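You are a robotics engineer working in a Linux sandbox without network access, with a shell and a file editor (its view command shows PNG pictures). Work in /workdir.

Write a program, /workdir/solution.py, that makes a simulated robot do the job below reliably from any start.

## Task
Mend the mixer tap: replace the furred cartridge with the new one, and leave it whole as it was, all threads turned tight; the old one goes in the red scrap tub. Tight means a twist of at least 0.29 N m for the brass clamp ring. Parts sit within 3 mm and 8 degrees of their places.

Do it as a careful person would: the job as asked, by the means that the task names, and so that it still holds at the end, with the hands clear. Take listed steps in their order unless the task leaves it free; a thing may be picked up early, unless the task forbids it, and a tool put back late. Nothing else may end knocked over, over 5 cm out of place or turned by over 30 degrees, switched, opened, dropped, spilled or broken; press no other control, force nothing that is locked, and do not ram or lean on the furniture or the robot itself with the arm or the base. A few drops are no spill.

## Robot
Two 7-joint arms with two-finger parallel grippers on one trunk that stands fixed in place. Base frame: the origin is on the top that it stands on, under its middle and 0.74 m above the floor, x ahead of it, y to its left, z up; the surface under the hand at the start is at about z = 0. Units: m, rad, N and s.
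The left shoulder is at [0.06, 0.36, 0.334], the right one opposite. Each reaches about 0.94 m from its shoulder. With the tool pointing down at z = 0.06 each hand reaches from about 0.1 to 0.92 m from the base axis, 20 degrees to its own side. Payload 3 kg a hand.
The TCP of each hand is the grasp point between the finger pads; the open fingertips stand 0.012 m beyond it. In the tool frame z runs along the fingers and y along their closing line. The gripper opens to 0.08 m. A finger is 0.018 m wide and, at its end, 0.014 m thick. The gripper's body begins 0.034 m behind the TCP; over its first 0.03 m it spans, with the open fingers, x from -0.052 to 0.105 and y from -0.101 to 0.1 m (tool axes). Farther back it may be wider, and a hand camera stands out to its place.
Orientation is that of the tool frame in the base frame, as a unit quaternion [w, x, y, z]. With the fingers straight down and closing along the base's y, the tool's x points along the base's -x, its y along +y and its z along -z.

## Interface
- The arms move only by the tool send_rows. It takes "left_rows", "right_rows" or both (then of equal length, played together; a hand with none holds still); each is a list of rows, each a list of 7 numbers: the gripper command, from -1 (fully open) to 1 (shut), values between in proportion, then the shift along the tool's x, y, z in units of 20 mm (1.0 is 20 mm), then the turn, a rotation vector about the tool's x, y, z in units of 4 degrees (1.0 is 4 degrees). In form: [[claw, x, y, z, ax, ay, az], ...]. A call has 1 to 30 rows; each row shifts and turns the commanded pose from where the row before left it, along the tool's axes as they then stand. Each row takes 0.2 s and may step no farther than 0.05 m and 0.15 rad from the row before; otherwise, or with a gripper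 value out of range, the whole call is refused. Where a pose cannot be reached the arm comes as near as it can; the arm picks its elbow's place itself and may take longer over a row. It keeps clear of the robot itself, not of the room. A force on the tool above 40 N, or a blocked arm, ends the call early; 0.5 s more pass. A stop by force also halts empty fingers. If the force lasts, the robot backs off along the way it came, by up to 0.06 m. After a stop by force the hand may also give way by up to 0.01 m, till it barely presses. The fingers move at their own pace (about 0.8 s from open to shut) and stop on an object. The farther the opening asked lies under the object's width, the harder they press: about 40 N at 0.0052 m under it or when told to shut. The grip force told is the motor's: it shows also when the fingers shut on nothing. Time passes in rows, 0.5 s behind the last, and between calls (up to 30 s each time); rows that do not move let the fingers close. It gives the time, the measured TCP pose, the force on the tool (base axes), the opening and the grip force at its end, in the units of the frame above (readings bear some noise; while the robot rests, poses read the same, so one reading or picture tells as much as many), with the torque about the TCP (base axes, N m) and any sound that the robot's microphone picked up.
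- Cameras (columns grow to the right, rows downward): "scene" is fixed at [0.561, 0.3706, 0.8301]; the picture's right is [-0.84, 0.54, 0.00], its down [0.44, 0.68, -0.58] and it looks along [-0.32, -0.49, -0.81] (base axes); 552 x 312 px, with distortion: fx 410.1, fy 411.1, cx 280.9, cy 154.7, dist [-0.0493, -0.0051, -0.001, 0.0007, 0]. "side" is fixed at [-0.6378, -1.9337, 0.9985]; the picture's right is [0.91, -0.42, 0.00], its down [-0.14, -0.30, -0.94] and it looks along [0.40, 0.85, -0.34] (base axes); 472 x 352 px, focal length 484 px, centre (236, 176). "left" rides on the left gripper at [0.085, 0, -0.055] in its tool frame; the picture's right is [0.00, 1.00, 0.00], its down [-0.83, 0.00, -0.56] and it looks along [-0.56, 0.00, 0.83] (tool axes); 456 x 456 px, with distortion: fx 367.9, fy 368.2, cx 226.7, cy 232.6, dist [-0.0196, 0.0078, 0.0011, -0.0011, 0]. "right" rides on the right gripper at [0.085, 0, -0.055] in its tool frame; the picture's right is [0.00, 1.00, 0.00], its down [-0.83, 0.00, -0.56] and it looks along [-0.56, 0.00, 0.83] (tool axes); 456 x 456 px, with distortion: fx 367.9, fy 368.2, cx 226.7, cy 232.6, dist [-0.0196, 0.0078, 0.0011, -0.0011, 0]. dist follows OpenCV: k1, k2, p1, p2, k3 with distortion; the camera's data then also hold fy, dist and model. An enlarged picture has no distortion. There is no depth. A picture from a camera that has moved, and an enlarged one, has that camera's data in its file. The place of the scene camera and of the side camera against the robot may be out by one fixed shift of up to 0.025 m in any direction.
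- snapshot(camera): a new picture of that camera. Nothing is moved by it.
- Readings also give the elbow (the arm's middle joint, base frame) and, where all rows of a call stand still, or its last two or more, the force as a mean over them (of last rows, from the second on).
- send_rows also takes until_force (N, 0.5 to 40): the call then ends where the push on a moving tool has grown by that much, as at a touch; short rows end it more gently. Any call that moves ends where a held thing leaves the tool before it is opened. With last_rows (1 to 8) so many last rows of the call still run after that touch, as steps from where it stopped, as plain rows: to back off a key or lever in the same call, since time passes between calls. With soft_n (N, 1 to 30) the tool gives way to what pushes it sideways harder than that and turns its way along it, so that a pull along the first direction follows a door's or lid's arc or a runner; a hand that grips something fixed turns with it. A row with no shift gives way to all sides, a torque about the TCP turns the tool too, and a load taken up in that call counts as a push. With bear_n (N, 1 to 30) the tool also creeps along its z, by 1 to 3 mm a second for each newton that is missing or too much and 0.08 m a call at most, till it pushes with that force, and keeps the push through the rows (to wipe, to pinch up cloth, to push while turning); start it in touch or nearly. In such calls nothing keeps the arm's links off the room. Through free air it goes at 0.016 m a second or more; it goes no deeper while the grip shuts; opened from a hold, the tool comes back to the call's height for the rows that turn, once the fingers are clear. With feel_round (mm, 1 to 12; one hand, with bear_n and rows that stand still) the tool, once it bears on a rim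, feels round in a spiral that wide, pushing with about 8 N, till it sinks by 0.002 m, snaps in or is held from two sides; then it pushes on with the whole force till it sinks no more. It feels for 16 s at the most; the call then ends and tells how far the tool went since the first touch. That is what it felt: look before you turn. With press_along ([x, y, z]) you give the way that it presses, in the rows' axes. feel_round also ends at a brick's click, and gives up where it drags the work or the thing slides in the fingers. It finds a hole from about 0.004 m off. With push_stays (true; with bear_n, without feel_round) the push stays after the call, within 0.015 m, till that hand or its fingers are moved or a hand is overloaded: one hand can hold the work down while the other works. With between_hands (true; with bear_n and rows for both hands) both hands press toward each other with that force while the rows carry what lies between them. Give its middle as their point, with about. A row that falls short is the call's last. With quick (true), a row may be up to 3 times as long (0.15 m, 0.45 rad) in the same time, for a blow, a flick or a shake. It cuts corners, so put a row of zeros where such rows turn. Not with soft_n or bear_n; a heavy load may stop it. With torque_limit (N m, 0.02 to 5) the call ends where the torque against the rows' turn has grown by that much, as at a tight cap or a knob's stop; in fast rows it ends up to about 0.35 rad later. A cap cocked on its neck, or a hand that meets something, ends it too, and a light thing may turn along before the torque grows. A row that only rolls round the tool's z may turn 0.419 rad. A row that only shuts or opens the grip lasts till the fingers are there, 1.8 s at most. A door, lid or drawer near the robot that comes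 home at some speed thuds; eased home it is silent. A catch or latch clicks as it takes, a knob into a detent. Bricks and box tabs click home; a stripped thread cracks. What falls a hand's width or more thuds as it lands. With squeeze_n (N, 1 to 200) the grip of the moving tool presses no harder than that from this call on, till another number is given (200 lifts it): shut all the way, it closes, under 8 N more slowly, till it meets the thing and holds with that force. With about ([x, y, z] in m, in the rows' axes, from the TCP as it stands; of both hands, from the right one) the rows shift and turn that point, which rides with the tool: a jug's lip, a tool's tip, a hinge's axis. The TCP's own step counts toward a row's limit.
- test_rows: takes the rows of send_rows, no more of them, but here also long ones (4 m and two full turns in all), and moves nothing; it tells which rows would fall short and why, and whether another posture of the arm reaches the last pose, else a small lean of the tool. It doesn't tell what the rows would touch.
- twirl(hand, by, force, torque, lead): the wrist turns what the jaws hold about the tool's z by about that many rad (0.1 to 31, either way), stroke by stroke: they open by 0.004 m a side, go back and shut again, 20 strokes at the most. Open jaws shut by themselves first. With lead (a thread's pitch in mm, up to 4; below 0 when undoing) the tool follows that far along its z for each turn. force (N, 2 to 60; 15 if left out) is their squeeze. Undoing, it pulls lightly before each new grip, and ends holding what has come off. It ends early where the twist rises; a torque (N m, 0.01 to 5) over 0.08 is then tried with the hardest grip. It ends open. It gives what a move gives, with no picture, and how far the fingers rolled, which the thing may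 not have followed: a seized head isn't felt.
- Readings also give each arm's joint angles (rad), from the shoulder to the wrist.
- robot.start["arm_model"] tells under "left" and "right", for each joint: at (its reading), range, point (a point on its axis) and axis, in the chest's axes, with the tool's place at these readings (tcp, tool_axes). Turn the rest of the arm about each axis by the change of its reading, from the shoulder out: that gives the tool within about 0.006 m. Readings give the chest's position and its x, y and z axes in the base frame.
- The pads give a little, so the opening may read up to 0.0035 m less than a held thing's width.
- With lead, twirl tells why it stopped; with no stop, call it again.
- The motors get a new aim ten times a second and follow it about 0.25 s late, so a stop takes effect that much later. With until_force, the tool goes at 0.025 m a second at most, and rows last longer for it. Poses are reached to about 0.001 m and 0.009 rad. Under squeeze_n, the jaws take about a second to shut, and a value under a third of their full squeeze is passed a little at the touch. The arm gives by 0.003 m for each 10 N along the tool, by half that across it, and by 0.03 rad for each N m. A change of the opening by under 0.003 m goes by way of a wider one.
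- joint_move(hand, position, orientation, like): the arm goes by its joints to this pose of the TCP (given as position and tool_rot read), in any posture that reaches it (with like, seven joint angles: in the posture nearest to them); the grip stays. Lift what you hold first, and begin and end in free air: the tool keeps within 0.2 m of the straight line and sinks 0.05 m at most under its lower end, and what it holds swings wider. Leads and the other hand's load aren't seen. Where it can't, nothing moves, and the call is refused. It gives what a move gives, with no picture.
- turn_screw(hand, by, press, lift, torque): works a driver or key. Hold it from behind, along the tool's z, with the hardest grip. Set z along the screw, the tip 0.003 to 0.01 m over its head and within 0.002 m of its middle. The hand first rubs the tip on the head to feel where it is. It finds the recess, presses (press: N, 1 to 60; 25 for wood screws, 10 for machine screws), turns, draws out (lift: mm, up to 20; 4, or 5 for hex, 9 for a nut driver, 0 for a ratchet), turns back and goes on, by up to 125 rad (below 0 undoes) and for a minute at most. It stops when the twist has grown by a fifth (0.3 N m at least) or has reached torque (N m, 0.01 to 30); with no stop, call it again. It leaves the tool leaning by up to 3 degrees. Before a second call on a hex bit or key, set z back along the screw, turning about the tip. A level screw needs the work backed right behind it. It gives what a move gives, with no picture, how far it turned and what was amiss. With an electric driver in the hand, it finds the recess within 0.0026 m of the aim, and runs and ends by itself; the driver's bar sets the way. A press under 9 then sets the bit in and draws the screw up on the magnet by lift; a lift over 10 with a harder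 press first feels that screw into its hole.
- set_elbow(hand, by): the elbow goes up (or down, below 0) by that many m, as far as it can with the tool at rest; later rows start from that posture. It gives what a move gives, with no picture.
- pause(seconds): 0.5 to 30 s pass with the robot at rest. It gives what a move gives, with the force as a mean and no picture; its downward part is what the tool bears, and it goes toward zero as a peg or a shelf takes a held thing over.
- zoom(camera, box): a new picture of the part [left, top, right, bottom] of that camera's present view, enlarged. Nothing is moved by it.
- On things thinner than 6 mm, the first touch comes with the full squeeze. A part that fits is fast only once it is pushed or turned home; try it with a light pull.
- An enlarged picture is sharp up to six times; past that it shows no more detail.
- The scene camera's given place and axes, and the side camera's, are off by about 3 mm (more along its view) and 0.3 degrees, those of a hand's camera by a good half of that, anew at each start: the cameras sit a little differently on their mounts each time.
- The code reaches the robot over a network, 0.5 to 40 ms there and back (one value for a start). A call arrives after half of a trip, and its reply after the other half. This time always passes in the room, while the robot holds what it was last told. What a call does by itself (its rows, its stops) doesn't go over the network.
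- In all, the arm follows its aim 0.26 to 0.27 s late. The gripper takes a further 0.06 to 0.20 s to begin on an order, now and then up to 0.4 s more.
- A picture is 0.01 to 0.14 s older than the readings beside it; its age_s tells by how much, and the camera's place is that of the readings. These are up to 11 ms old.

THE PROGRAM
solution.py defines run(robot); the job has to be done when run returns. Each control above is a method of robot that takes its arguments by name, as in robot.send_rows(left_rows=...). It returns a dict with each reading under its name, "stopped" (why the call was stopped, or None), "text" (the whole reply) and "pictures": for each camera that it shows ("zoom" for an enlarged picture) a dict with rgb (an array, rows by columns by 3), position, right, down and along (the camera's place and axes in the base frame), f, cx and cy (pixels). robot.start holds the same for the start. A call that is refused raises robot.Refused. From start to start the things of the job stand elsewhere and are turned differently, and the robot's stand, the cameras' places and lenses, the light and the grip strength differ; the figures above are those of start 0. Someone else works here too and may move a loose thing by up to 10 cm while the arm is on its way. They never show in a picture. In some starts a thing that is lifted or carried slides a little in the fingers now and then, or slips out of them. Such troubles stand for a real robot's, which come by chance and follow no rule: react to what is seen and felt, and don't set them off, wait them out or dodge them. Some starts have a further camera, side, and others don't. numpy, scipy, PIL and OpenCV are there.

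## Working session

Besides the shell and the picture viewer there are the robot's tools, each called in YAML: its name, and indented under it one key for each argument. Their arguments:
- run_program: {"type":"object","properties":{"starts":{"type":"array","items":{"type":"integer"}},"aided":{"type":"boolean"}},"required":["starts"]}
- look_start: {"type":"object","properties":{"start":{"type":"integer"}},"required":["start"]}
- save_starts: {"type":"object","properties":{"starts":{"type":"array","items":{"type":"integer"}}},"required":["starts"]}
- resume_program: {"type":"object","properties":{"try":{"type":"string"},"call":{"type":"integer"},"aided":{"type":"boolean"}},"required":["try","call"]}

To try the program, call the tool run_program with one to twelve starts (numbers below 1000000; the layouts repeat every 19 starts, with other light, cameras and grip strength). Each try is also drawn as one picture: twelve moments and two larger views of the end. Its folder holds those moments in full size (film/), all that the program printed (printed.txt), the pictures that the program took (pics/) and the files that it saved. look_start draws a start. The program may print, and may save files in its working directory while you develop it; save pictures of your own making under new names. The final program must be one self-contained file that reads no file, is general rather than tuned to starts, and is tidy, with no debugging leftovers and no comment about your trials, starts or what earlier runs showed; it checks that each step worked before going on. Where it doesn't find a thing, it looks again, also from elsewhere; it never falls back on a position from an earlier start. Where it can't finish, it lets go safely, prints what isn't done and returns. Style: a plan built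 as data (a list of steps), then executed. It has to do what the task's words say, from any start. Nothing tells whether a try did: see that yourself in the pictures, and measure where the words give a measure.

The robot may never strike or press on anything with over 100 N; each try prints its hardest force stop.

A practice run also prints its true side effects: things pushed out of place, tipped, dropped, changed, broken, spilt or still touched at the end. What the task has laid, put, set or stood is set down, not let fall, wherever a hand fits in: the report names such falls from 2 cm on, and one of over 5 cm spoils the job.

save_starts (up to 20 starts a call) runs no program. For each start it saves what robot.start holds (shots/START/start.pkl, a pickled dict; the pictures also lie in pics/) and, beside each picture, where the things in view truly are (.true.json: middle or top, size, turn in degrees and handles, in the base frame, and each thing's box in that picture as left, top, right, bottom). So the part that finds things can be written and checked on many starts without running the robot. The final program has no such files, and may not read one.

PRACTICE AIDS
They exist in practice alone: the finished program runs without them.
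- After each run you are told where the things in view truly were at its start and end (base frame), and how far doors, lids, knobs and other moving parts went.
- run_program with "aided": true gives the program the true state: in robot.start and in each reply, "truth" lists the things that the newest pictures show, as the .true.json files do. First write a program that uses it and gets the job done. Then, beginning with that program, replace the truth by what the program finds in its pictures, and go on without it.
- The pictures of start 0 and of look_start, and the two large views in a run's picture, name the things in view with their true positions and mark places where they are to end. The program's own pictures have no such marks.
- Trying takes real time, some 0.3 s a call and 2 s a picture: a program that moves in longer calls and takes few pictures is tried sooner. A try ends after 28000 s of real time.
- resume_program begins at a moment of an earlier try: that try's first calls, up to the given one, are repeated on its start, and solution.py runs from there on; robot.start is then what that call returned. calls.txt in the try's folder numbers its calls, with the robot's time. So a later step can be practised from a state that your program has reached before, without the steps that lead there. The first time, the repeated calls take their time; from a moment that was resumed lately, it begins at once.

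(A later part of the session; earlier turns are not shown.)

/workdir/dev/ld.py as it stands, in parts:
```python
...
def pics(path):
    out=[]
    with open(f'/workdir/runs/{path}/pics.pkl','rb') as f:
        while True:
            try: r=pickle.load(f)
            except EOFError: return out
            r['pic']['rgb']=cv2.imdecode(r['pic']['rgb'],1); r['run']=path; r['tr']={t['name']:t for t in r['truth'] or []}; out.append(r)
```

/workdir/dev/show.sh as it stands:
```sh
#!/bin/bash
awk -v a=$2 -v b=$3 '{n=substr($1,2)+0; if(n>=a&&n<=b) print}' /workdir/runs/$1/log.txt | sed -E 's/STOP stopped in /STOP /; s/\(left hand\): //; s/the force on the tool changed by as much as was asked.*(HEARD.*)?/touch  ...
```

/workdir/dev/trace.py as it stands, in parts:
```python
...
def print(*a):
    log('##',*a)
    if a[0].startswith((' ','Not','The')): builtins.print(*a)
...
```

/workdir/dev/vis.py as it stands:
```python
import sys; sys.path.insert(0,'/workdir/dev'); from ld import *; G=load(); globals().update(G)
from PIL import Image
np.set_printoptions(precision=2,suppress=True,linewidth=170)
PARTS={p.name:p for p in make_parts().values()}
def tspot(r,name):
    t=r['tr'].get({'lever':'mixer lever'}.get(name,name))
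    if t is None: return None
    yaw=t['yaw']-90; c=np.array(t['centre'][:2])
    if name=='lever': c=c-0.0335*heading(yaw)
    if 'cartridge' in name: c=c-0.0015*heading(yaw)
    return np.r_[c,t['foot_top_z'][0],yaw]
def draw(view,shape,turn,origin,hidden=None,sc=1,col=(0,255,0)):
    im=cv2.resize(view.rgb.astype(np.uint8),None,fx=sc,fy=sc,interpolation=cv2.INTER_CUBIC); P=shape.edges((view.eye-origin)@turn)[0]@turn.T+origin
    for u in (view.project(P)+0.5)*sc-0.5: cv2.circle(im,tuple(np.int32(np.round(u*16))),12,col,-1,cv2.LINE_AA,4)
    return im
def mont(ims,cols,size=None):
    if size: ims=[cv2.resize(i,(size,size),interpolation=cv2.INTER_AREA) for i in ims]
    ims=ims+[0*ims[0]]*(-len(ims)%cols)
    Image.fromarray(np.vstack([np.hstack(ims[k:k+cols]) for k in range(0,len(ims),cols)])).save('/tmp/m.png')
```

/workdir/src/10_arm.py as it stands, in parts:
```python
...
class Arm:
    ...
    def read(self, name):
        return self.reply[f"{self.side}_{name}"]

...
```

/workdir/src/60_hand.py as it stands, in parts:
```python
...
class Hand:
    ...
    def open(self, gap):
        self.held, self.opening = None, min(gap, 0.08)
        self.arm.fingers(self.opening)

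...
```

View /tmp/m.png

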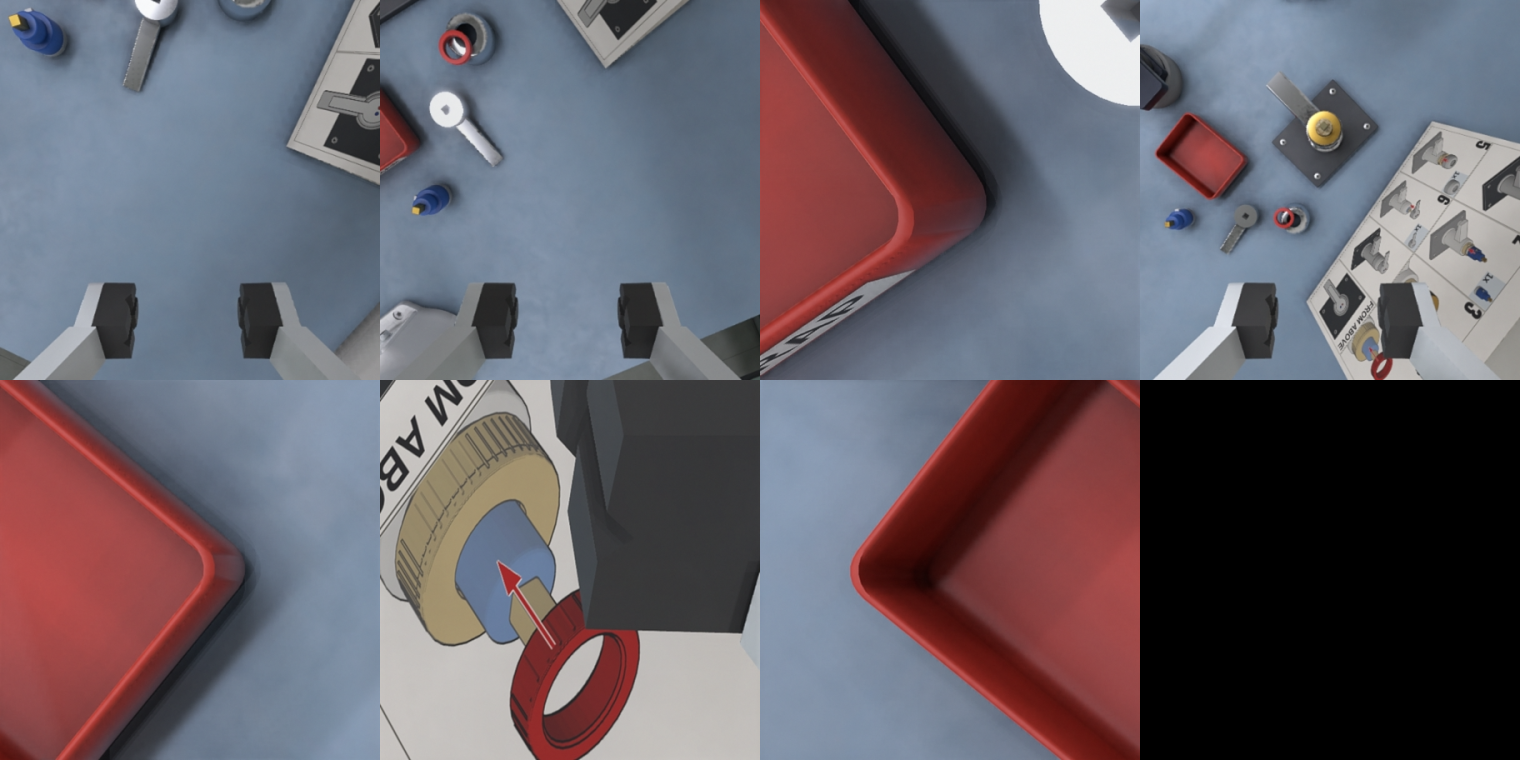

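```bash
cd /workdir && dev/show.sh 034_start39 306 470 230 | grep -v "find_tub\|test:" | sed -E 's/ T [-0-9.]*//; s/F \[[^]]*\]//' | cut -c1-160 | head -30; python3 - <<'E'
exec(open('dev/vis.py').read())
P=pics('034_start39'); S=[r for r in P if 306<=r['n']<=466]
print([(r['n'],r['kind']) for r in S])
mont([np.asarray(r['pic']['rgb'],np.uint8) for r in S][:8],4,380)
E
```

```text
[306 328s] send 1 fingers [ 0.3436 -0.041 0.1985] [-54.8 0.3 0.1]  gap 0.0239 
[308 330s] send 6 [ 0.3498 -0.0514 0.2786] [-54.9 19.2 -0.2]  gap 0.0239 q[-0.3 0.8 1.6 2. -0.7 1.6 0.5] 
[309 331s] send 2 [ 0.3499 -0.0512 0.2785] [-54.9 19.2 -0.1]  gap 0.0239 
[312 334s] send 10 [ 0.3392 -0.0525 0.3385] [-115. 19.1 -0.4]  gap 0.0239 q[-0.3 0.9 1.8 2. -1. 1.8 -0.3] 
[313 335s] send 2 [ 0.3391 -0.0525 0.3385] [-114.7 19.1 -0.4]  gap 0.0239 
[315 335s] recognise furred cartridge at [ 0.0769 -0.0341] score 0.46 lie 1 [ 0.0614 -0.0422 0. 97.7562] was [ 0.3438 -0.0411 0. 15.2784] true [0.063, -0.047, 0
[316 335s] recognise furred cartridge at [-0.0086 -0.2276] score 0.19 lie 1 [-0.0198 -0.2315 0. 30.645 ] was [ 0.3438 -0.0411 0. 15.2784] true [0.063, -0.047, 0
[317 339s] send 1 fingers [ 0.3391 -0.0524 0.3384] [-114.7 19.1 -0.4]  gap 0.058 
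[318 339s] send 1 fingers [ 0.3391 -0.0525 0.3384] [-114.7 19.1 -0.4]  gap 0.058 
[319 340s] send 1 fingers [ 0.3391 -0.0525 0.3384] [-114.7 19.1 -0.4]  gap 0.058 
[377 345s] send 8 [ 0.2401 -0.0997 0.3197] [-68.5 0.1 -0.3]  gap 0.058 q[-0.4 0.9 1.8 2.2 -0.8 1.4 0.6] 
[378 347s] join 0 [ 0.2401 -0.1004 0.3195] [-68.8 0.1 0.1]  gap 0.058 q[-0.5 0.6 1.9 2.2 -0.6 1.2 0.4] 
[435 350s] send 1 fingers [ 0.2403 -0.1 0.32 ] [-68.8 -0.1 0.1]  gap 0.0439 
[445 352s] join 0 [ 0.2402 -0.1 0.32 ] [-68.8 -0.1 0.1]  gap 0.0439 q[-0.5 0.6 1.9 2.2 -0.6 1.2 0.4] 
[454 353s] send 1 fingers [ 0.2402 -0.1 0.32 ] [-68.8 -0.1 0.1]  gap 0.0342 
[456 355s] send 6 [ 0.0625 -0.0616 0.3199] [-82.1 -0.2 0.3]  gap 0.0342 q[-0.5 0.7 2.2 2.5 -0.6 1.2 0.6] 
[457 357s] send 9 [ 0.0636 -0.0599 0.1057] [-82.3 0. -0.2]  gap 0.0342 q[ 0.3 0.3 1.2 2.6 -0.7 0.5 0.6] 
[458 358s] send 2 [ 0.0638 -0.06 0.1057] [-82.1 -0.1 -0.1]  gap 0.0342 
[461 361s] send 8 [ 0.0611 -0.0541 0.279 ] [-90.1 18.9 -0. ]  gap 0.0342 q[-0.3 0.4 1.9 2.3 -0.4 1.4 0.3] 
[462 362s] send 2 [ 0.0613 -0.0542 0.2789] [-89.9 18.8 0.1]  gap 0.0342 
[464 362s] recognise furred cartridge at [ 0.0639 -0.0504] score 0.42 lie 1 [ 0.0628 -0.0429 0. 97.5617] was [ 0.0614 -0.0422 0. 97.7562] true [0.063, -0.047, 0
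[465 362s] recognise furred cartridge at [ 0.0579 -0.2394] score 0.22 lie 0 [ 0.0565 -0.2532 0.012 97.7562] was [ 0.0614 -0.0422 0. 97.7562] true [0.063, -0.047
[466 362s] recognise furred cartridge at [ 0.0459 -0.2859] score 0.18 lie 1 [ 0.0419 -0.2878 0. 74.9173] was [ 0.0614 -0.0422 0. 97.7562] true [0.063, -0.047, 0
[467 367s] send 1 fingers [ 0.0613 -0.0542 0.2788] [-89.9 18.8 0.1]  gap 0.0579 
[(310, 'snapshot'), (314, 'snapshot'), (315, 'zoom'), (316, 'zoom'), (459, 'snapshot'), (463, 'snapshot'), (464, 'zoom'), (465, 'zoom'), (466, 'zoom')]
```

View /tmp/m.png

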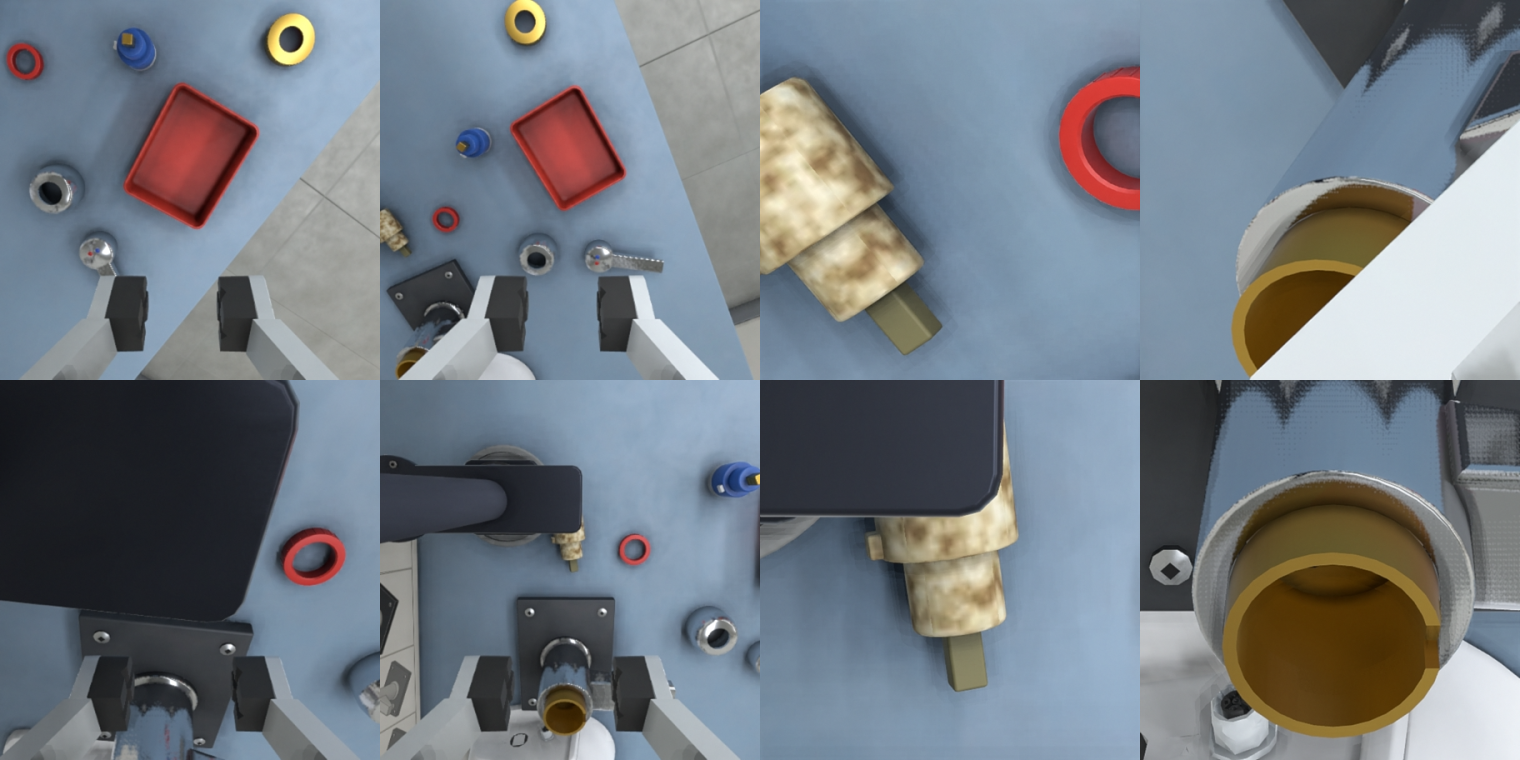

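```bash
cd /workdir && wc -l src/*.py && cat mk.sh && cat src/00_head.py src/10_arm.py
```

```text
   25 src/00_head.py
  214 src/10_arm.py
   92 src/20_view.py
  136 src/30_tap.py
  406 src/40_parts.py
  138 src/50_room.py
  260 src/60_hand.py
  637 src/70_job.py
   46 src/90_plan.py
 1954 total
#!/bin/bash
cd /workdir; cat src/*.py > solution.py; for f in "$@"; do cat dev/$f.py >> solution.py; done; python3 -m py_compile solution.py && wc -l solution.py
"""Replaces the cartridge of a mixer tap with one arm, guided by that hand's camera and by touch.

A pose is the array [x, y, z, yaw, pitch, roll] (m and degrees; all angles zero: fingers straight down,
the camera on the side of the base's -x). Yaw is never wrapped, so that the wrist turns the right way round.
"""
import re
from contextlib import suppress
from dataclasses import dataclass
from functools import cache, cached_property, partial
from itertools import chain, islice, permutations, product

import cv2
import numpy as np
from scipy import ndimage
from scipy.optimize import least_squares
from scipy.spatial.transform import Rotation


class Trouble(Exception):
    """A step did not work out, but may be tried again."""


class NoWay(Trouble):
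    """None of the poses asked for is both clear and in reach."""


# ---------------------------------------------------------------- geometry

DOWN = np.diag([-1.0, 1.0, -1.0])
UP = np.array([0.0, 0.0, 1.0])
CAMERA_AT = np.array([0.085, 0.0, -0.056])


def pose_at(xy, z, yaw, pitch=0.0, roll=0.0):
    return np.array([xy[0], xy[1], z, yaw, pitch, roll], float)


def changed(pose, **new):
    pose = np.array(pose, float)
    for name, value in new.items():
        pose[("x", "y", "z", "yaw", "pitch", "roll").index(name)] = value
    return pose


def axes(pose):
    return Rotation.from_euler("ZYX", pose[3:], degrees=True).as_matrix() @ DOWN


def heading(degrees):
    return np.array([np.cos(np.radians(degrees)), np.sin(np.radians(degrees))])


def bearing(vector):
    return float(np.degrees(np.arctan2(vector[1], vector[0])))


def wrap(degrees, near=0.0, period=360.0):
    return near + (degrees - near + period / 2) % period - period / 2


def turn_z(degrees):
    return Rotation.from_euler("z", degrees, degrees=True).as_matrix()


def norm(vector):
    return float(np.linalg.norm(vector))


def subdivide(path, step, turn):
    """The poses along a path, no more than step (m) and turn (degrees) apart."""
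    poses = [path[0]]
    for a, b in zip(path, path[1:]):
        count = int(np.ceil(max(norm(b[:3] - a[:3]) / step, norm(b[3:] - a[3:]) / turn) - 1e-9))
        poses += [a + (b - a) * (i + 1) / count for i in range(count)]
    return poses


# ---------------------------------------------------------------- the arm

class Arm:
    """One arm: its readings, its moves and its kinematics."""

    def __init__(self, robot, side):
        self.robot, self.side = robot, side
        self.outward = 1.0 if side == "left" else -1.0
        self.reply = robot.start
        self.claw = -1.0
        self.snapped = False
        model, chest = robot.start["arm_model"][side], np.array(robot.start["chest position"])
        self.zero = np.array(model["at"])
        self.low, self.high = np.array(model["range"]).T
        self.points = np.array(model["point"]) + chest
        self.lines = np.array(model["axis"]) / np.linalg.norm(model["axis"], axis=1, keepdims=True)
        self.tip = np.array(model["tcp"]) + chest
        self.tip_axes = Rotation.from_matrix(np.array(model["tool_axes"]).T).as_matrix()
        self.shoulder = self.points[0]
        self.aim = np.zeros(6)
        self.aim = self.pose

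    def read(self, name):
        return self.reply[f"{self.side}_{name}"]

    @property
    def pose(self):
        w, x, y, z = self.read("tool_rot")
        angles = (Rotation.from_quat([x, y, z, w]) * Rotation.from_matrix(DOWN)).as_euler("ZYX", degrees=True)
        angles[0] = wrap(angles[0], self.aim[3])
        return np.r_[self.read("position"), angles]

    @property
    def gap(self):
        return self.read("finger_gap")

    @property
    def force(self):
        return np.array(self.reply.get(f"{self.side}_mean force", self.read("ft_force")))

    @property
    def stopped(self):
        return self.reply["stopped"] or ""

    def note(self, reply):
        """Keeps a reply, and whether the last that was heard of a catch was its taking or its letting go."""
        self.reply = reply
        for sound in re.findall("snap|pop", str(reply.get("heard"))):
            self.snapped = sound == "snap"

    def rows(self, poses):
        rows = []
        for a, b in zip(poses, poses[1:]):
            shift = axes(a).T @ (b[:3] - a[:3]) / 0.02
            turn = Rotation.from_matrix(axes(a).T @ axes(b)).as_rotvec(degrees=True) / 4
            rows.append([float(v) for v in (self.claw, *shift, *turn)])
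        return rows

    def send(self, rows, **options):
        self.note(self.robot.send_rows(**{f"{self.side}_rows": rows}, **options))

    def move(self, *path, step=0.035, turn=7.5, **options):
        """Goes along the path. Tells whether it came to its end."""
        poses = subdivide([self.aim, *path], step, turn)
        for first in range(0, len(poses) - 1, 30):
            stretch = poses[first:first + 31]
            self.send(self.rows(stretch), **options)
            self.aim = stretch[-1]
            miss = self.pose - self.aim
            if self.stopped or "out of reach" in self.reply["text"] or norm(miss[:3]) > 0.012 or norm(miss[3:]) > 5:
                self.aim = self.pose
                return False
            if "soft_n" in options or "bear_n" in options:
                self.aim = self.pose
        return True

    def settle(self, goal, within=0.0008):
        """Goes to a pose nearby, and corrects it by its reading."""
        self.move(goal, step=0.01)
        for _ in range(4):
            miss = goal - self.pose
            if norm(miss[:2]) < within and abs(miss[2]) < 0.001 and norm(miss[3:]) < 0.8:
                break
            self.aim = goal - 0.8 * miss
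            self.move(goal)
        self.aim = goal.copy()

    def hold_still(self, rows=2, **options):
        self.send([[self.claw, 0, 0, 0, 0, 0, 0]] * rows, **options)

    def fingers(self, gap, squeeze=200):
        self.claw = float(np.clip(1 - gap / 0.04, -1, 1))
        self.send([[self.claw, 0, 0, 0, 0, 0, 0]], squeeze_n=squeeze)

    def rehearse(self, path):
        """Tries a path without moving. Gives the last pose that is in reach and the robot's objection, if any."""
        step = 0.025
        while len(poses := subdivide([self.aim, *path], step, max(5.0, 100 * step))) > 31:
            step *= 1.1
        if len(poses) < 2:
            return self.aim, ""
        text = self.robot.test_rows(**{f"{self.side}_rows": self.rows(poses)})["text"]
        short = re.search(r"fall short: row (\d+)", text)
        return (poses[int(short.group(1)) - 1], text) if short else (poses[-1], "")

    def forward(self, joints):
        """The TCP, the tool's axes, and a point and a direction of each joint's axis."""
        turn, shift, points, lines = np.eye(3), np.zeros(3), [], []
        steps = Rotation.from_rotvec(self.lines * (joints - self.zero)[:, None]).as_matrix()
        for point, line, step in zip(self.points, self.lines, steps):
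            points.append(turn @ point + shift)
            lines.append(turn @ line)
            shift = shift + turn @ (point - step @ point)
            turn = turn @ step
        return turn @ self.tip + shift, turn @ self.tip_axes, np.array(points), np.array(lines)

    def posture(self, pose, swing):
        """Joint angles for a pose, with the elbow swung outward by about that many degrees; None if there are none."""
        reach = bearing(pose[:2] - self.shoulder[:2])
        guess = np.radians([-self.outward * reach - 80, swing, 95, 130, 0, 60, self.outward * (pose[3] - reach)])
        wanted = axes(pose)

        def miss(joints):
            tip, tool, points, _ = self.forward(joints)
            line = (points[4] - points[0]) / norm(points[4] - points[0])
            beside = np.cross(UP, line) * self.outward
            elbow = points[3] - points[0]
            swung = np.arctan2(elbow @ beside, elbow @ np.cross(line, beside) * self.outward)
            return np.r_[tip - pose[:3], 0.3 * Rotation.from_matrix(wanted @ tool.T).as_rotvec(),
                         0.003 * (swung - np.radians(swing))]

        low, high = self.low + 0.03, self.high - 0.03
        fit = least_squares(miss, np.clip(guess, low + 0.01, high - 0.01), bounds=(low, high), max_nfev=60)
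        return fit.x if norm(fit.fun[:6]) < 0.002 else None

    def jump(self, pose, joints):
        """Goes by the joints to a pose, in the posture nearest to the given one. Tells whether it did."""
        x, y, z, w = Rotation.from_matrix(axes(pose)).as_quat()
        try:
            self.note(self.robot.joint_move(hand=self.side, position=[float(v) for v in pose[:3]],
                                            orientation=[float(v) for v in (w, x, y, z)],
                                            like=[float(v) for v in joints]))
        except self.robot.Refused:
            return False
        self.aim = pose.copy()
        if self.stopped:
            self.aim = self.pose
        return not self.stopped

    def park(self, azimuth=63.0):
        """Turns the whole arm away to its own side, with the upper arm upright."""
        joints = np.radians([-azimuth, -3, 0, 123, 0, 60, 0])
        tip = self.forward(joints)[0]
        return self.jump(pose_at(tip, max(tip[2], 0.34), azimuth * self.outward), joints)

    def natural_yaw(self, xy):
        return bearing(np.asarray(xy)[:2] - self.shoulder[:2])

    def yaw_near(self, yaw, xy):
        """The same yaw, written as the turn that the wrist can make at that place."""
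        return wrap(yaw, self.natural_yaw(xy) - 80 * self.outward)
```

```bash
cd /workdir && cat src/50_room.py src/60_hand.py
```

```text
# ---------------------------------------------------------------- the room

@dataclass
class Block:
    """An upright obstacle: all that is within a radius of a line on the table, up to a height."""
    start: np.ndarray
    end: np.ndarray
    radius: float
    top: float

    def distance(self, points):
        return distance_to_line(points[..., :2], self.start, self.end) - self.radius

    def hides(self, points, eye):
        """Which points on the table an eye cannot see for this block."""
        rise = min(self.top / eye[2], 1.0)
        far = points[..., :2] + (eye[:2] - points[..., :2]) * rise
        return np.any([distance_to_line(on, points[..., :2], far) < self.radius + 0.012
                       for on in np.linspace(self.start, self.end, 4)], axis=0)


def distance_to_line(points, start, end):
    (x, y), (dx, dy) = (np.moveaxis(vectors, -1, 0) for vectors in (points - start, end - start))
    share = np.clip((x * dx + y * dy) / (dx * dx + dy * dy + 1e-12), 0, 1)
    return np.hypot(x - share * dx, y - share * dy)


@cache
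def hand_points(gap):
    """Points of the tool frame that span the underside of the gripper, its camera, its fingers and the wrist."""
    span = np.linspace(-0.101, 0.101, 16)
    palm = [[x, y, z] for x, z in ((-0.033, -0.052), (-0.024, -0.035), (-0.008, -0.035), (0.008, -0.035), (0.024, -0.035),
                                   (0.033, -0.052), (0.033, -0.095)) for y in span]
    mount = [[x, y, -0.034] for x in np.linspace(-0.052, 0.105, 13) for y in np.linspace(-0.02, 0.02, 4)]
    camera = [[0.105, y, -0.08] for y in (-0.02, 0.0, 0.02)]
    fingers = [[x, side * (gap / 2 + y), z] for x in (-0.009, 0.0, 0.009) for side in (-1, 1)
               for y, z in ((0.0, 0.012), (0.014, 0.012), (0.02, -0.003), (0.026, -0.015))]
    flange = [[-0.055, y, z] for y in np.linspace(-0.06, 0.06, 5) for z in np.linspace(-0.09, -0.27, 7)]
    wrist = [[0.0, y, z] for y in (-0.13, -0.09, 0.09, 0.13) for z in np.linspace(-0.17, -0.27, 4)]
    return np.array(palm + mount + camera + fingers + flange + wrist)


def least_height(pitch):
    """How near the TCP of a pitched hand may come to the table."""
    cos, sin = heading(pitch)
    return 0.0015 + max(0.012 * cos + 0.009 * abs(sin), 0.052 * sin - 0.04 * cos)


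class Room:
    """What stands on the table, as far as it has been seen."""
    CELL = 0.005

    def __init__(self, parts, shoulders):
        self.parts = parts
        self.tap = self.tub = None
        self.cells = patch((0.25, 0.0, 0.0), 0.7, self.CELL)
        self.bare = np.zeros(self.cells.shape[:2], bool)
        self.strange = np.zeros(self.cells.shape[:2])
        self.table_tint = None
        self.robot = [Block(at[:2] - (0.05, 0), at[:2], 0.12, 0.6) for at in shoulders]
        self.robot.append(Block(np.array([-0.12, 0.0]), np.array([0.01, 0.0]), 0.065, 0.3))

    def learn_table(self, views):
        ahead = patch((0.22, 0.0, 0.0), 0.14, 0.01)
        self.table_tint = np.median(np.concatenate([tint(v.colours(ahead))[v.shows(ahead)] for v in views]), axis=0)

    def chart(self, views):
        """Notes where the table is bare. All else that is not known counts as a slope that rises from its edge."""
        covered = np.zeros_like(self.bare)
        for view in views:
            pixels = view.project(self.cells) / view.size
            seen = view.shows(self.cells) & ((pixels[..., 1] < 0.69) | (abs(pixels[..., 0] - 0.5) < 0.27))
            table = is_table(view.colours(self.cells, cv2.GaussianBlur(view.rgb, (0, 0), 1.2)), self.table_tint)
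            hidden = np.any([block.hides(self.cells, view.eye) for block in self.blocks() + self.robot], axis=0)
            self.bare |= ndimage.binary_opening(seen & table & ~hidden, iterations=2)
            covered |= seen & ~table & ~hidden
        strange = ndimage.binary_opening(ndimage.binary_closing(covered, iterations=3) & ~self.bare)
        depth = ndimage.distance_transform_edt(strange) * self.CELL
        self.strange = np.where(strange, np.minimum(0.06 + 1.5 * depth, 0.27), 0.0)

    def avoid(self, place, radius):
        self.bare &= np.linalg.norm(self.cells[..., :2] - place[:2], axis=-1) > radius

    def index(self, points):
        index = np.round((points[..., :2] - self.cells[0, 0, :2]) / self.CELL).astype(int)
        return tuple(np.moveaxis(np.clip(index, 0, len(self.cells) - 1), -1, 0))

    def blocks(self, ignoring=()):
        """The known obstacles, but for those to be ignored: parts, "tap", "spout", "plate", the floor of the "tub"."""
        found = [part.block() for part in self.parts
                 if part.spot is not None and part.place not in ("hand", "lost") and part not in ignoring
                 and not (part.place == "tap" and "tap" in ignoring)]
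        if self.tap is not None and "tap" not in ignoring:
            axis, spout, side = self.tap[:2], heading(self.tap[3]), heading(self.tap[3] + 90)
            found.append(Block(axis, axis, 0.029, 0.12))
            found += [Block(axis + across * side, axis + across * side + 0.105 * spout, 0.008, 0.096)
                      for across in (-0.008, 0.008) if "spout" not in ignoring]
            found += [Block(axis + along * spout - 0.06 * side, axis + along * spout + 0.06 * side, 0.024, 0.018)
                      for along in (-0.038, 0.0, 0.038) if "plate" not in ignoring]
        if self.tub is not None:
            corners = placed([(-0.06, -0.045, 0), (0.06, -0.045, 0), (0.06, 0.045, 0), (-0.06, 0.045, 0)], self.tub)[:, :2]
            found += [Block(*wall, 0.007, TUB[2]) for wall in zip(corners, np.roll(corners, 1, axis=0))]
            if "tub" not in ignoring:
                found.append(Block(*placed([(-0.02, 0, 0), (0.02, 0, 0)], self.tub)[:, :2], 0.045, TUB_FLOOR))
        return found

    def ground(self, place):
        """What a thing at a place lies on, and the height of that."""
        for name, spot, size, height in (("plate", self.tap, PLATE, PLATE[2]), ("tub", self.tub, TUB, TUB_FLOOR)):
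            if np.all(abs((place[:3] - spot[:3]) @ turn_z(spot[3]))[:2] < size[:2] / 2):
                return name, height
        return "table", 0.0

    def clearance(self, points, ignoring=()):
        """How far the points keep from what is known, and how deep they reach into what is not."""
        gaps = [np.maximum(block.distance(points), points[..., 2] - block.top).min() for block in self.blocks(ignoring)]
        return min(gaps, default=1.0), max(0.0, (self.strange[self.index(points)] - points[..., 2]).max())

    def admits(self, part, place):
        """Whether a part may have come to lie at a place."""
        known, strange = self.clearance(place[None, :3] * (1, 1, 0), [part, "spout", "plate", "tub"])
        return known > 0 and strange < 0.12

    def credit(self, part, lie, spot):
        """What a fit counts more where the part is expected, and less where the tap's own chrome may deceive."""
        expected = lie is part.lie and norm(spot[:3] - part.spot[:3]) < 0.005
        x, y = (spot - self.tap)[:2] @ turn_z(self.tap[3])[:2, :2]
        at_tap = self.ground(spot)[0] == "plate" or (0 < x < 0.13 and abs(y) < 0.03)
        return 0.06 * expected - 0.12 * (at_tap and part.colour == CHROME)

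    def is_free(self, part, spot):
        """Whether a part can lie there, on bare table and with room for the fingers."""
        points = part.outline(spot) * (1, 1, 0)
        ring = spot[:2] + np.array([(part.radius + 0.02) * heading(angle) for angle in range(0, 360, 30)])
        return (self.bare[self.index(points)].all() and self.bare[self.index(ring)].all()
                and self.clearance(points, [part])[0] > 0.04)



# ---------------------------------------------------------------- moving and looking

OVER_TAP = 0.2
HUBS = ((0.24, -0.1), (0.27, 0.02), (0.33, -0.15))
VIEWPOINTS = (((0.33, 0.12, 0.58), -45, 28), ((0.21, -0.08, 0.58), -80, 26), ((0.28, -0.16, 0.52), -70, 24),
              ((0.5, 0.05, 0.56), -35, 26), ((0.42, 0.36, 0.58), 0, 26))
ELBOW_SWING = 35.0


class Hand:
    """The working hand: it finds its way through the room, looks about and holds a part.

    The held part's spot is given in the tool frame, as its foot; its twist is its yaw less the hand's.
    It stands level when the hand has the pitch at which it was taken.
    """

    def __init__(self, robot, arm, room):
        self.robot, self.arm, self.room = robot, arm, room
        self.mount = np.zeros(6)
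        self.held = None
        self.foot = np.zeros(3)
        self.twist = self.pitch = 0.0
        self.opening = 0.08
        self.failed_grips = []
        self.daring = 1.0       # how deep it may reach into the room that is kept round unknown things

    def points(self, poses):
        """Points that span the hand and its load, at each of these poses."""
        own = hand_points(self.opening)
        if self.held:
            level = axes(pose_at((0, 0), 0, 0, self.pitch))
            own = np.r_[own, self.foot + self.held.outline(np.r_[0, 0, 0, self.twist]) @ level]
        return np.array([pose[:3] + own @ axes(pose).T for pose in poses])

    def pose_for(self, spot, yaw):
        """The pose at which the held part stands on a spot."""
        pose = pose_at(spot, spot[2], yaw, self.pitch)
        pose[:3] -= axes(pose) @ self.foot
        return pose

    def held_spot(self, pose):
        return np.r_[pose[:3] + axes(pose) @ self.foot, pose[3] + self.twist]

    def yaws(self, xy):
        """The yaws to try at a place, the easiest first."""
        natural = self.arm.natural_yaw(xy)
        return [natural + self.arm.outward * turn for turn in sorted(range(-150, 121, 10), key=lambda t: abs(t + 2))]

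    def level_way(self, *poses):
        """These poses at the lowest common height at which the way through them is clear; None if there is none."""
        for z in sorted({max(least, *(pose[2] for pose in poses)) for least in (0.15, OVER_TAP, 0.26, 0.34)}):
            way = [changed(pose, z=z) for pose in poses]
            known, strange = self.room.clearance(self.points(subdivide(way, 0.015, 8)))
            if known > 0.011 and (strange == 0 or z >= 0.26):
                return way
        return None

    def routes(self, goal):
        """Ways to a pose that clear the known obstacles: up, across (straight or by a hub) and down."""
        here = self.arm.aim
        if straight := self.level_way(here, goal):
            yield straight + [goal]
        for hub in HUBS:
            arrival, departure = (pose_at(hub, 0.0, pose[3]) for pose in (here, goal))
            if (first := self.level_way(here, arrival)) and (second := self.level_way(arrival, departure, goal)):
                yield first + second + [goal]

    def clear_choices(self, choices, ignoring):
        """The choices (lists of poses) that are clear. Last come those that are tight, near the unknown or failed before."""
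        doubtful = []
        for choice in choices:
            known, strange = self.room.clearance(self.points(subdivide(choice, 0.02, 8)), ignoring)
            failed = sum(any(norm(pose[:3] - bad[:3]) < 0.006 and norm(pose[3:] - bad[3:]) < 6 for pose in choice)
                         for bad in self.failed_grips)
            if known > 0.01 and strange == 0 and not failed:
                yield choice
            elif known > 0.002 and failed < 3 and strange <= self.daring:
                doubtful.append((strange + 5 * max(0.01 - known, 0) + 0.1 * failed, choice))
        yield from (choice for _, choice in sorted(doubtful, key=lambda entry: entry[0]))

    def find_way(self, choices, ignoring=()):
        """The first choice that is clear and in reach, and the route to it; None if there is none."""
        for choice in self.clear_choices(choices, ignoring):
            play = [changed(choice[-1], yaw=choice[-1][3] + turn) for turn in (4, -4)]
            near = norm(choice[0][:2] - self.arm.aim[:2]) < 0.004 and abs(choice[0][3] - self.arm.aim[3]) < 6
            for route in [[choice[0]]] if near else self.routes(choice[0]):
                if not self.arm.rehearse(route + choice[1:] + play)[1]:
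                    return choice, route
        return None

    def go(self, choices, ignoring=(), purpose="there"):
        """Goes to the first pose of the first choice that can be carried out, and gives that choice."""
        choices = list(islice(self.clear_choices(choices, ignoring), 80))
        self.mend_posture()
        for attempt in range(3 if choices else 0):
            way = self.find_way(choices, ignoring)
            if way and self.follow(way[1][:-1]) and self.descend(way[1][-1]):
                return way[0]
            if (attempt and not way) or not (self.go_to_hub() or way):
                break
        raise NoWay(f"no way {purpose}")

    def go_to_hub(self):
        for hub in HUBS:
            way = self.find_way([[pose_at(hub, 0.32, self.arm.natural_yaw(hub))]])
            if way and self.follow(way[1]):
                self.mend_posture(tolerance=0.0)
                return True
        return False

    def mend_posture(self, tolerance=0.5):
        """Brings the elbow back to its place if it has wandered off."""
        if self.arm.aim[2] >= OVER_TAP + 0.06:
            joints = self.arm.posture(self.arm.aim, ELBOW_SWING)
            if joints is not None and abs(joints - self.arm.read("joint angles")).max() > tolerance:
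                self.arm.jump(self.arm.aim, joints)

    def follow(self, path, **options):
        """Goes along a path through free air. Tells whether all of it was in reach."""
        arrived = self.arm.move(*path, **options)
        self.check_hold()
        if self.arm.stopped and not arrived:
            raise Trouble(self.arm.stopped)
        return arrived

    def intrusion(self, poses):
        """How deep the hand reaches into the room that is kept round unknown things."""
        return self.room.clearance(self.points(poses))[1]

    def descend(self, goal):
        """Goes straight to a pose; by feel, if something unknown may be there. Tells whether it was in reach."""
        if self.intrusion([goal]) == 0:
            return self.follow([goal], step=0.025)
        if self.feel(goal, force=4, step=0.005):
            self.daring = max(self.intrusion([self.arm.aim]) - 0.01, 0.0)
            raise Trouble("the hand met something on its way down")
        return True

    def move(self, *path, **options):
        if not self.follow(path, **options):
            raise Trouble("a pose was out of reach")

    def feel(self, goal, force=3.0, step=0.001):
        """Goes straight to a pose, or till a touch. Tells whether it touched."""
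        arrived = self.arm.move(goal, step=step, until_force=force)
        self.check_hold()
        return not arrived

    def feel_down(self, z, **options):
        return self.feel(changed(self.arm.aim, z=z), **options)

    def bear(self, force):
        """Presses down for a moment, giving way to the sides."""
        self.arm.hold_still(7, bear_n=force, soft_n=1.5)
        self.arm.aim = self.arm.pose
        self.check_hold()

    def press_level(self):
        """Presses a part that hangs askew onto what is under it, till it sinks no more."""
        for _ in range(10):
            before = self.arm.pose[2]
            self.bear(7.0)
            if self.arm.pose[2] > before - 0.001:
                break

    def press_till_snap(self):
        for force in (14.0, 16.0, 20.0):
            if not self.arm.snapped:
                self.bear(force)

    def rise(self, z):
        if self.arm.aim[2] < z - 0.001:
            self.move(changed(self.arm.aim, z=min(z, self.arm.aim[2] + 0.012)), step=0.004)
            self.move(changed(self.arm.aim, z=z), step=0.015)

    def open(self, gap):
        self.held, self.opening = None, min(gap, 0.08)
        self.arm.fingers(self.opening)

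    def shut_on(self, width):
        """Shuts the fingers, and tells whether they stand as wide as they should."""
        self.arm.fingers(0.0)
        return -0.0036 < self.arm.gap - width < 0.003

    def take_hold(self, part, width):
        pose = self.arm.pose
        self.held, self.opening, part.place, part.misses = part, width, "hand", 0
        self.foot = axes(pose).T @ (part.spot[:3] - pose[:3]) * (1, 0, 1)
        self.twist, self.pitch = wrap(part.spot[3] - pose[3]), round(self.arm.aim[4] / 5) * 5.0

    @property
    def holds_square(self):
        """Whether the held part is upright and gripped from straight above, at its proper place."""
        return not self.held.fallen and self.pitch == 0 and self.opening == self.held.width

    def check_hold(self):
        """Raises trouble if the fingers have closed on a thinner place of the held part, or on nothing."""
        part = self.held
        if part and self.arm.gap < self.opening - 0.005:
            self.arm.hold_still(4)
            if self.arm.gap > 0.003:
                self.opening, self.foot = self.arm.gap, self.foot + (0.0, 0.0, 0.03)
                raise Trouble(f"the {part.name} has slid in the fingers")
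            self.held, part.place, part.spot = None, "lost", self.held_spot(self.arm.pose) * (1, 1, 0, 1)
            raise Trouble(f"the {part.name} has left the fingers")

    def look_at_load(self):
        """Notes how the held part has slid and turned in the fingers. Tells whether it is still seen to hang straight."""
        if not self.holds_square:
            return False
        view = self.snapshot()
        self.check_hold()
        if self.held.handle:
            believed = self.held_spot(self.arm.pose)
            spot = lever_by_dots(self.zoom(view, believed[:3] + HUB_TOP * UP, 0.02), believed[:3])
            if spot is not None and abs(turn := wrap(spot[3] - believed[3])) > 2.5:
                self.twist += turn
        shift, seen = measure_in_hand(view, self.held, self.arm.pose, self.foot, self.twist)
        if seen > 0.7 and norm(shift) > 0.002:
            self.foot = self.foot + shift
        return seen > 0.6

    def snapshot(self):
        self.arm.hold_still()
        return View(self.robot.snapshot(camera=self.arm.side)["pictures"][self.arm.side], self.mount)

    def zoom(self, view, point, radius):
        reply = self.robot.zoom(camera=self.arm.side, box=view.box_round(point, radius))
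        return View(reply["pictures"]["zoom"], self.mount)

    def look_down_on(self, xy, height, turn=0.0):
        """A picture of a place on the table, from about that height."""
        def poses():
            for back, yaw in product((0.05, 0.15), self.yaws(xy)[:9:2]):
                pose = pose_at(np.asarray(xy)[:2] - back * heading(yaw + turn), height, yaw + turn, 24 - 100 * back)
                yield [np.r_[pose[:3] - axes(pose) @ CAMERA_AT, pose[3:]]]

        self.go(poses(), purpose="to a viewpoint")
        return self.snapshot()

    def look_from(self, eye, yaw, pitch):
        pose = pose_at(eye, eye[2], yaw, pitch)
        pose[:3] -= axes(pose) @ CAMERA_AT
        joints = self.arm.posture(pose, ELBOW_SWING)
        if self.arm.aim[2] < 0.3:
            self.go_to_hub()
        if joints is None or self.arm.aim[2] < 0.3 or not self.arm.jump(pose, joints):
            self.go([[pose]], purpose="to a viewpoint")
        return self.snapshot()

    def views(self, near=None):
        """Pictures of the table, one by one: of a given place first, then from all viewpoints that are in reach."""
        looks = [] if near is None else [partial(self.look_down_on, near, 0.36), partial(self.look_down_on, near, 0.42, -60)]
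        for look in looks + [partial(self.look_from, *viewpoint) for viewpoint in VIEWPOINTS]:
            try:
                yield look()
            except NoWay:
                continue
```

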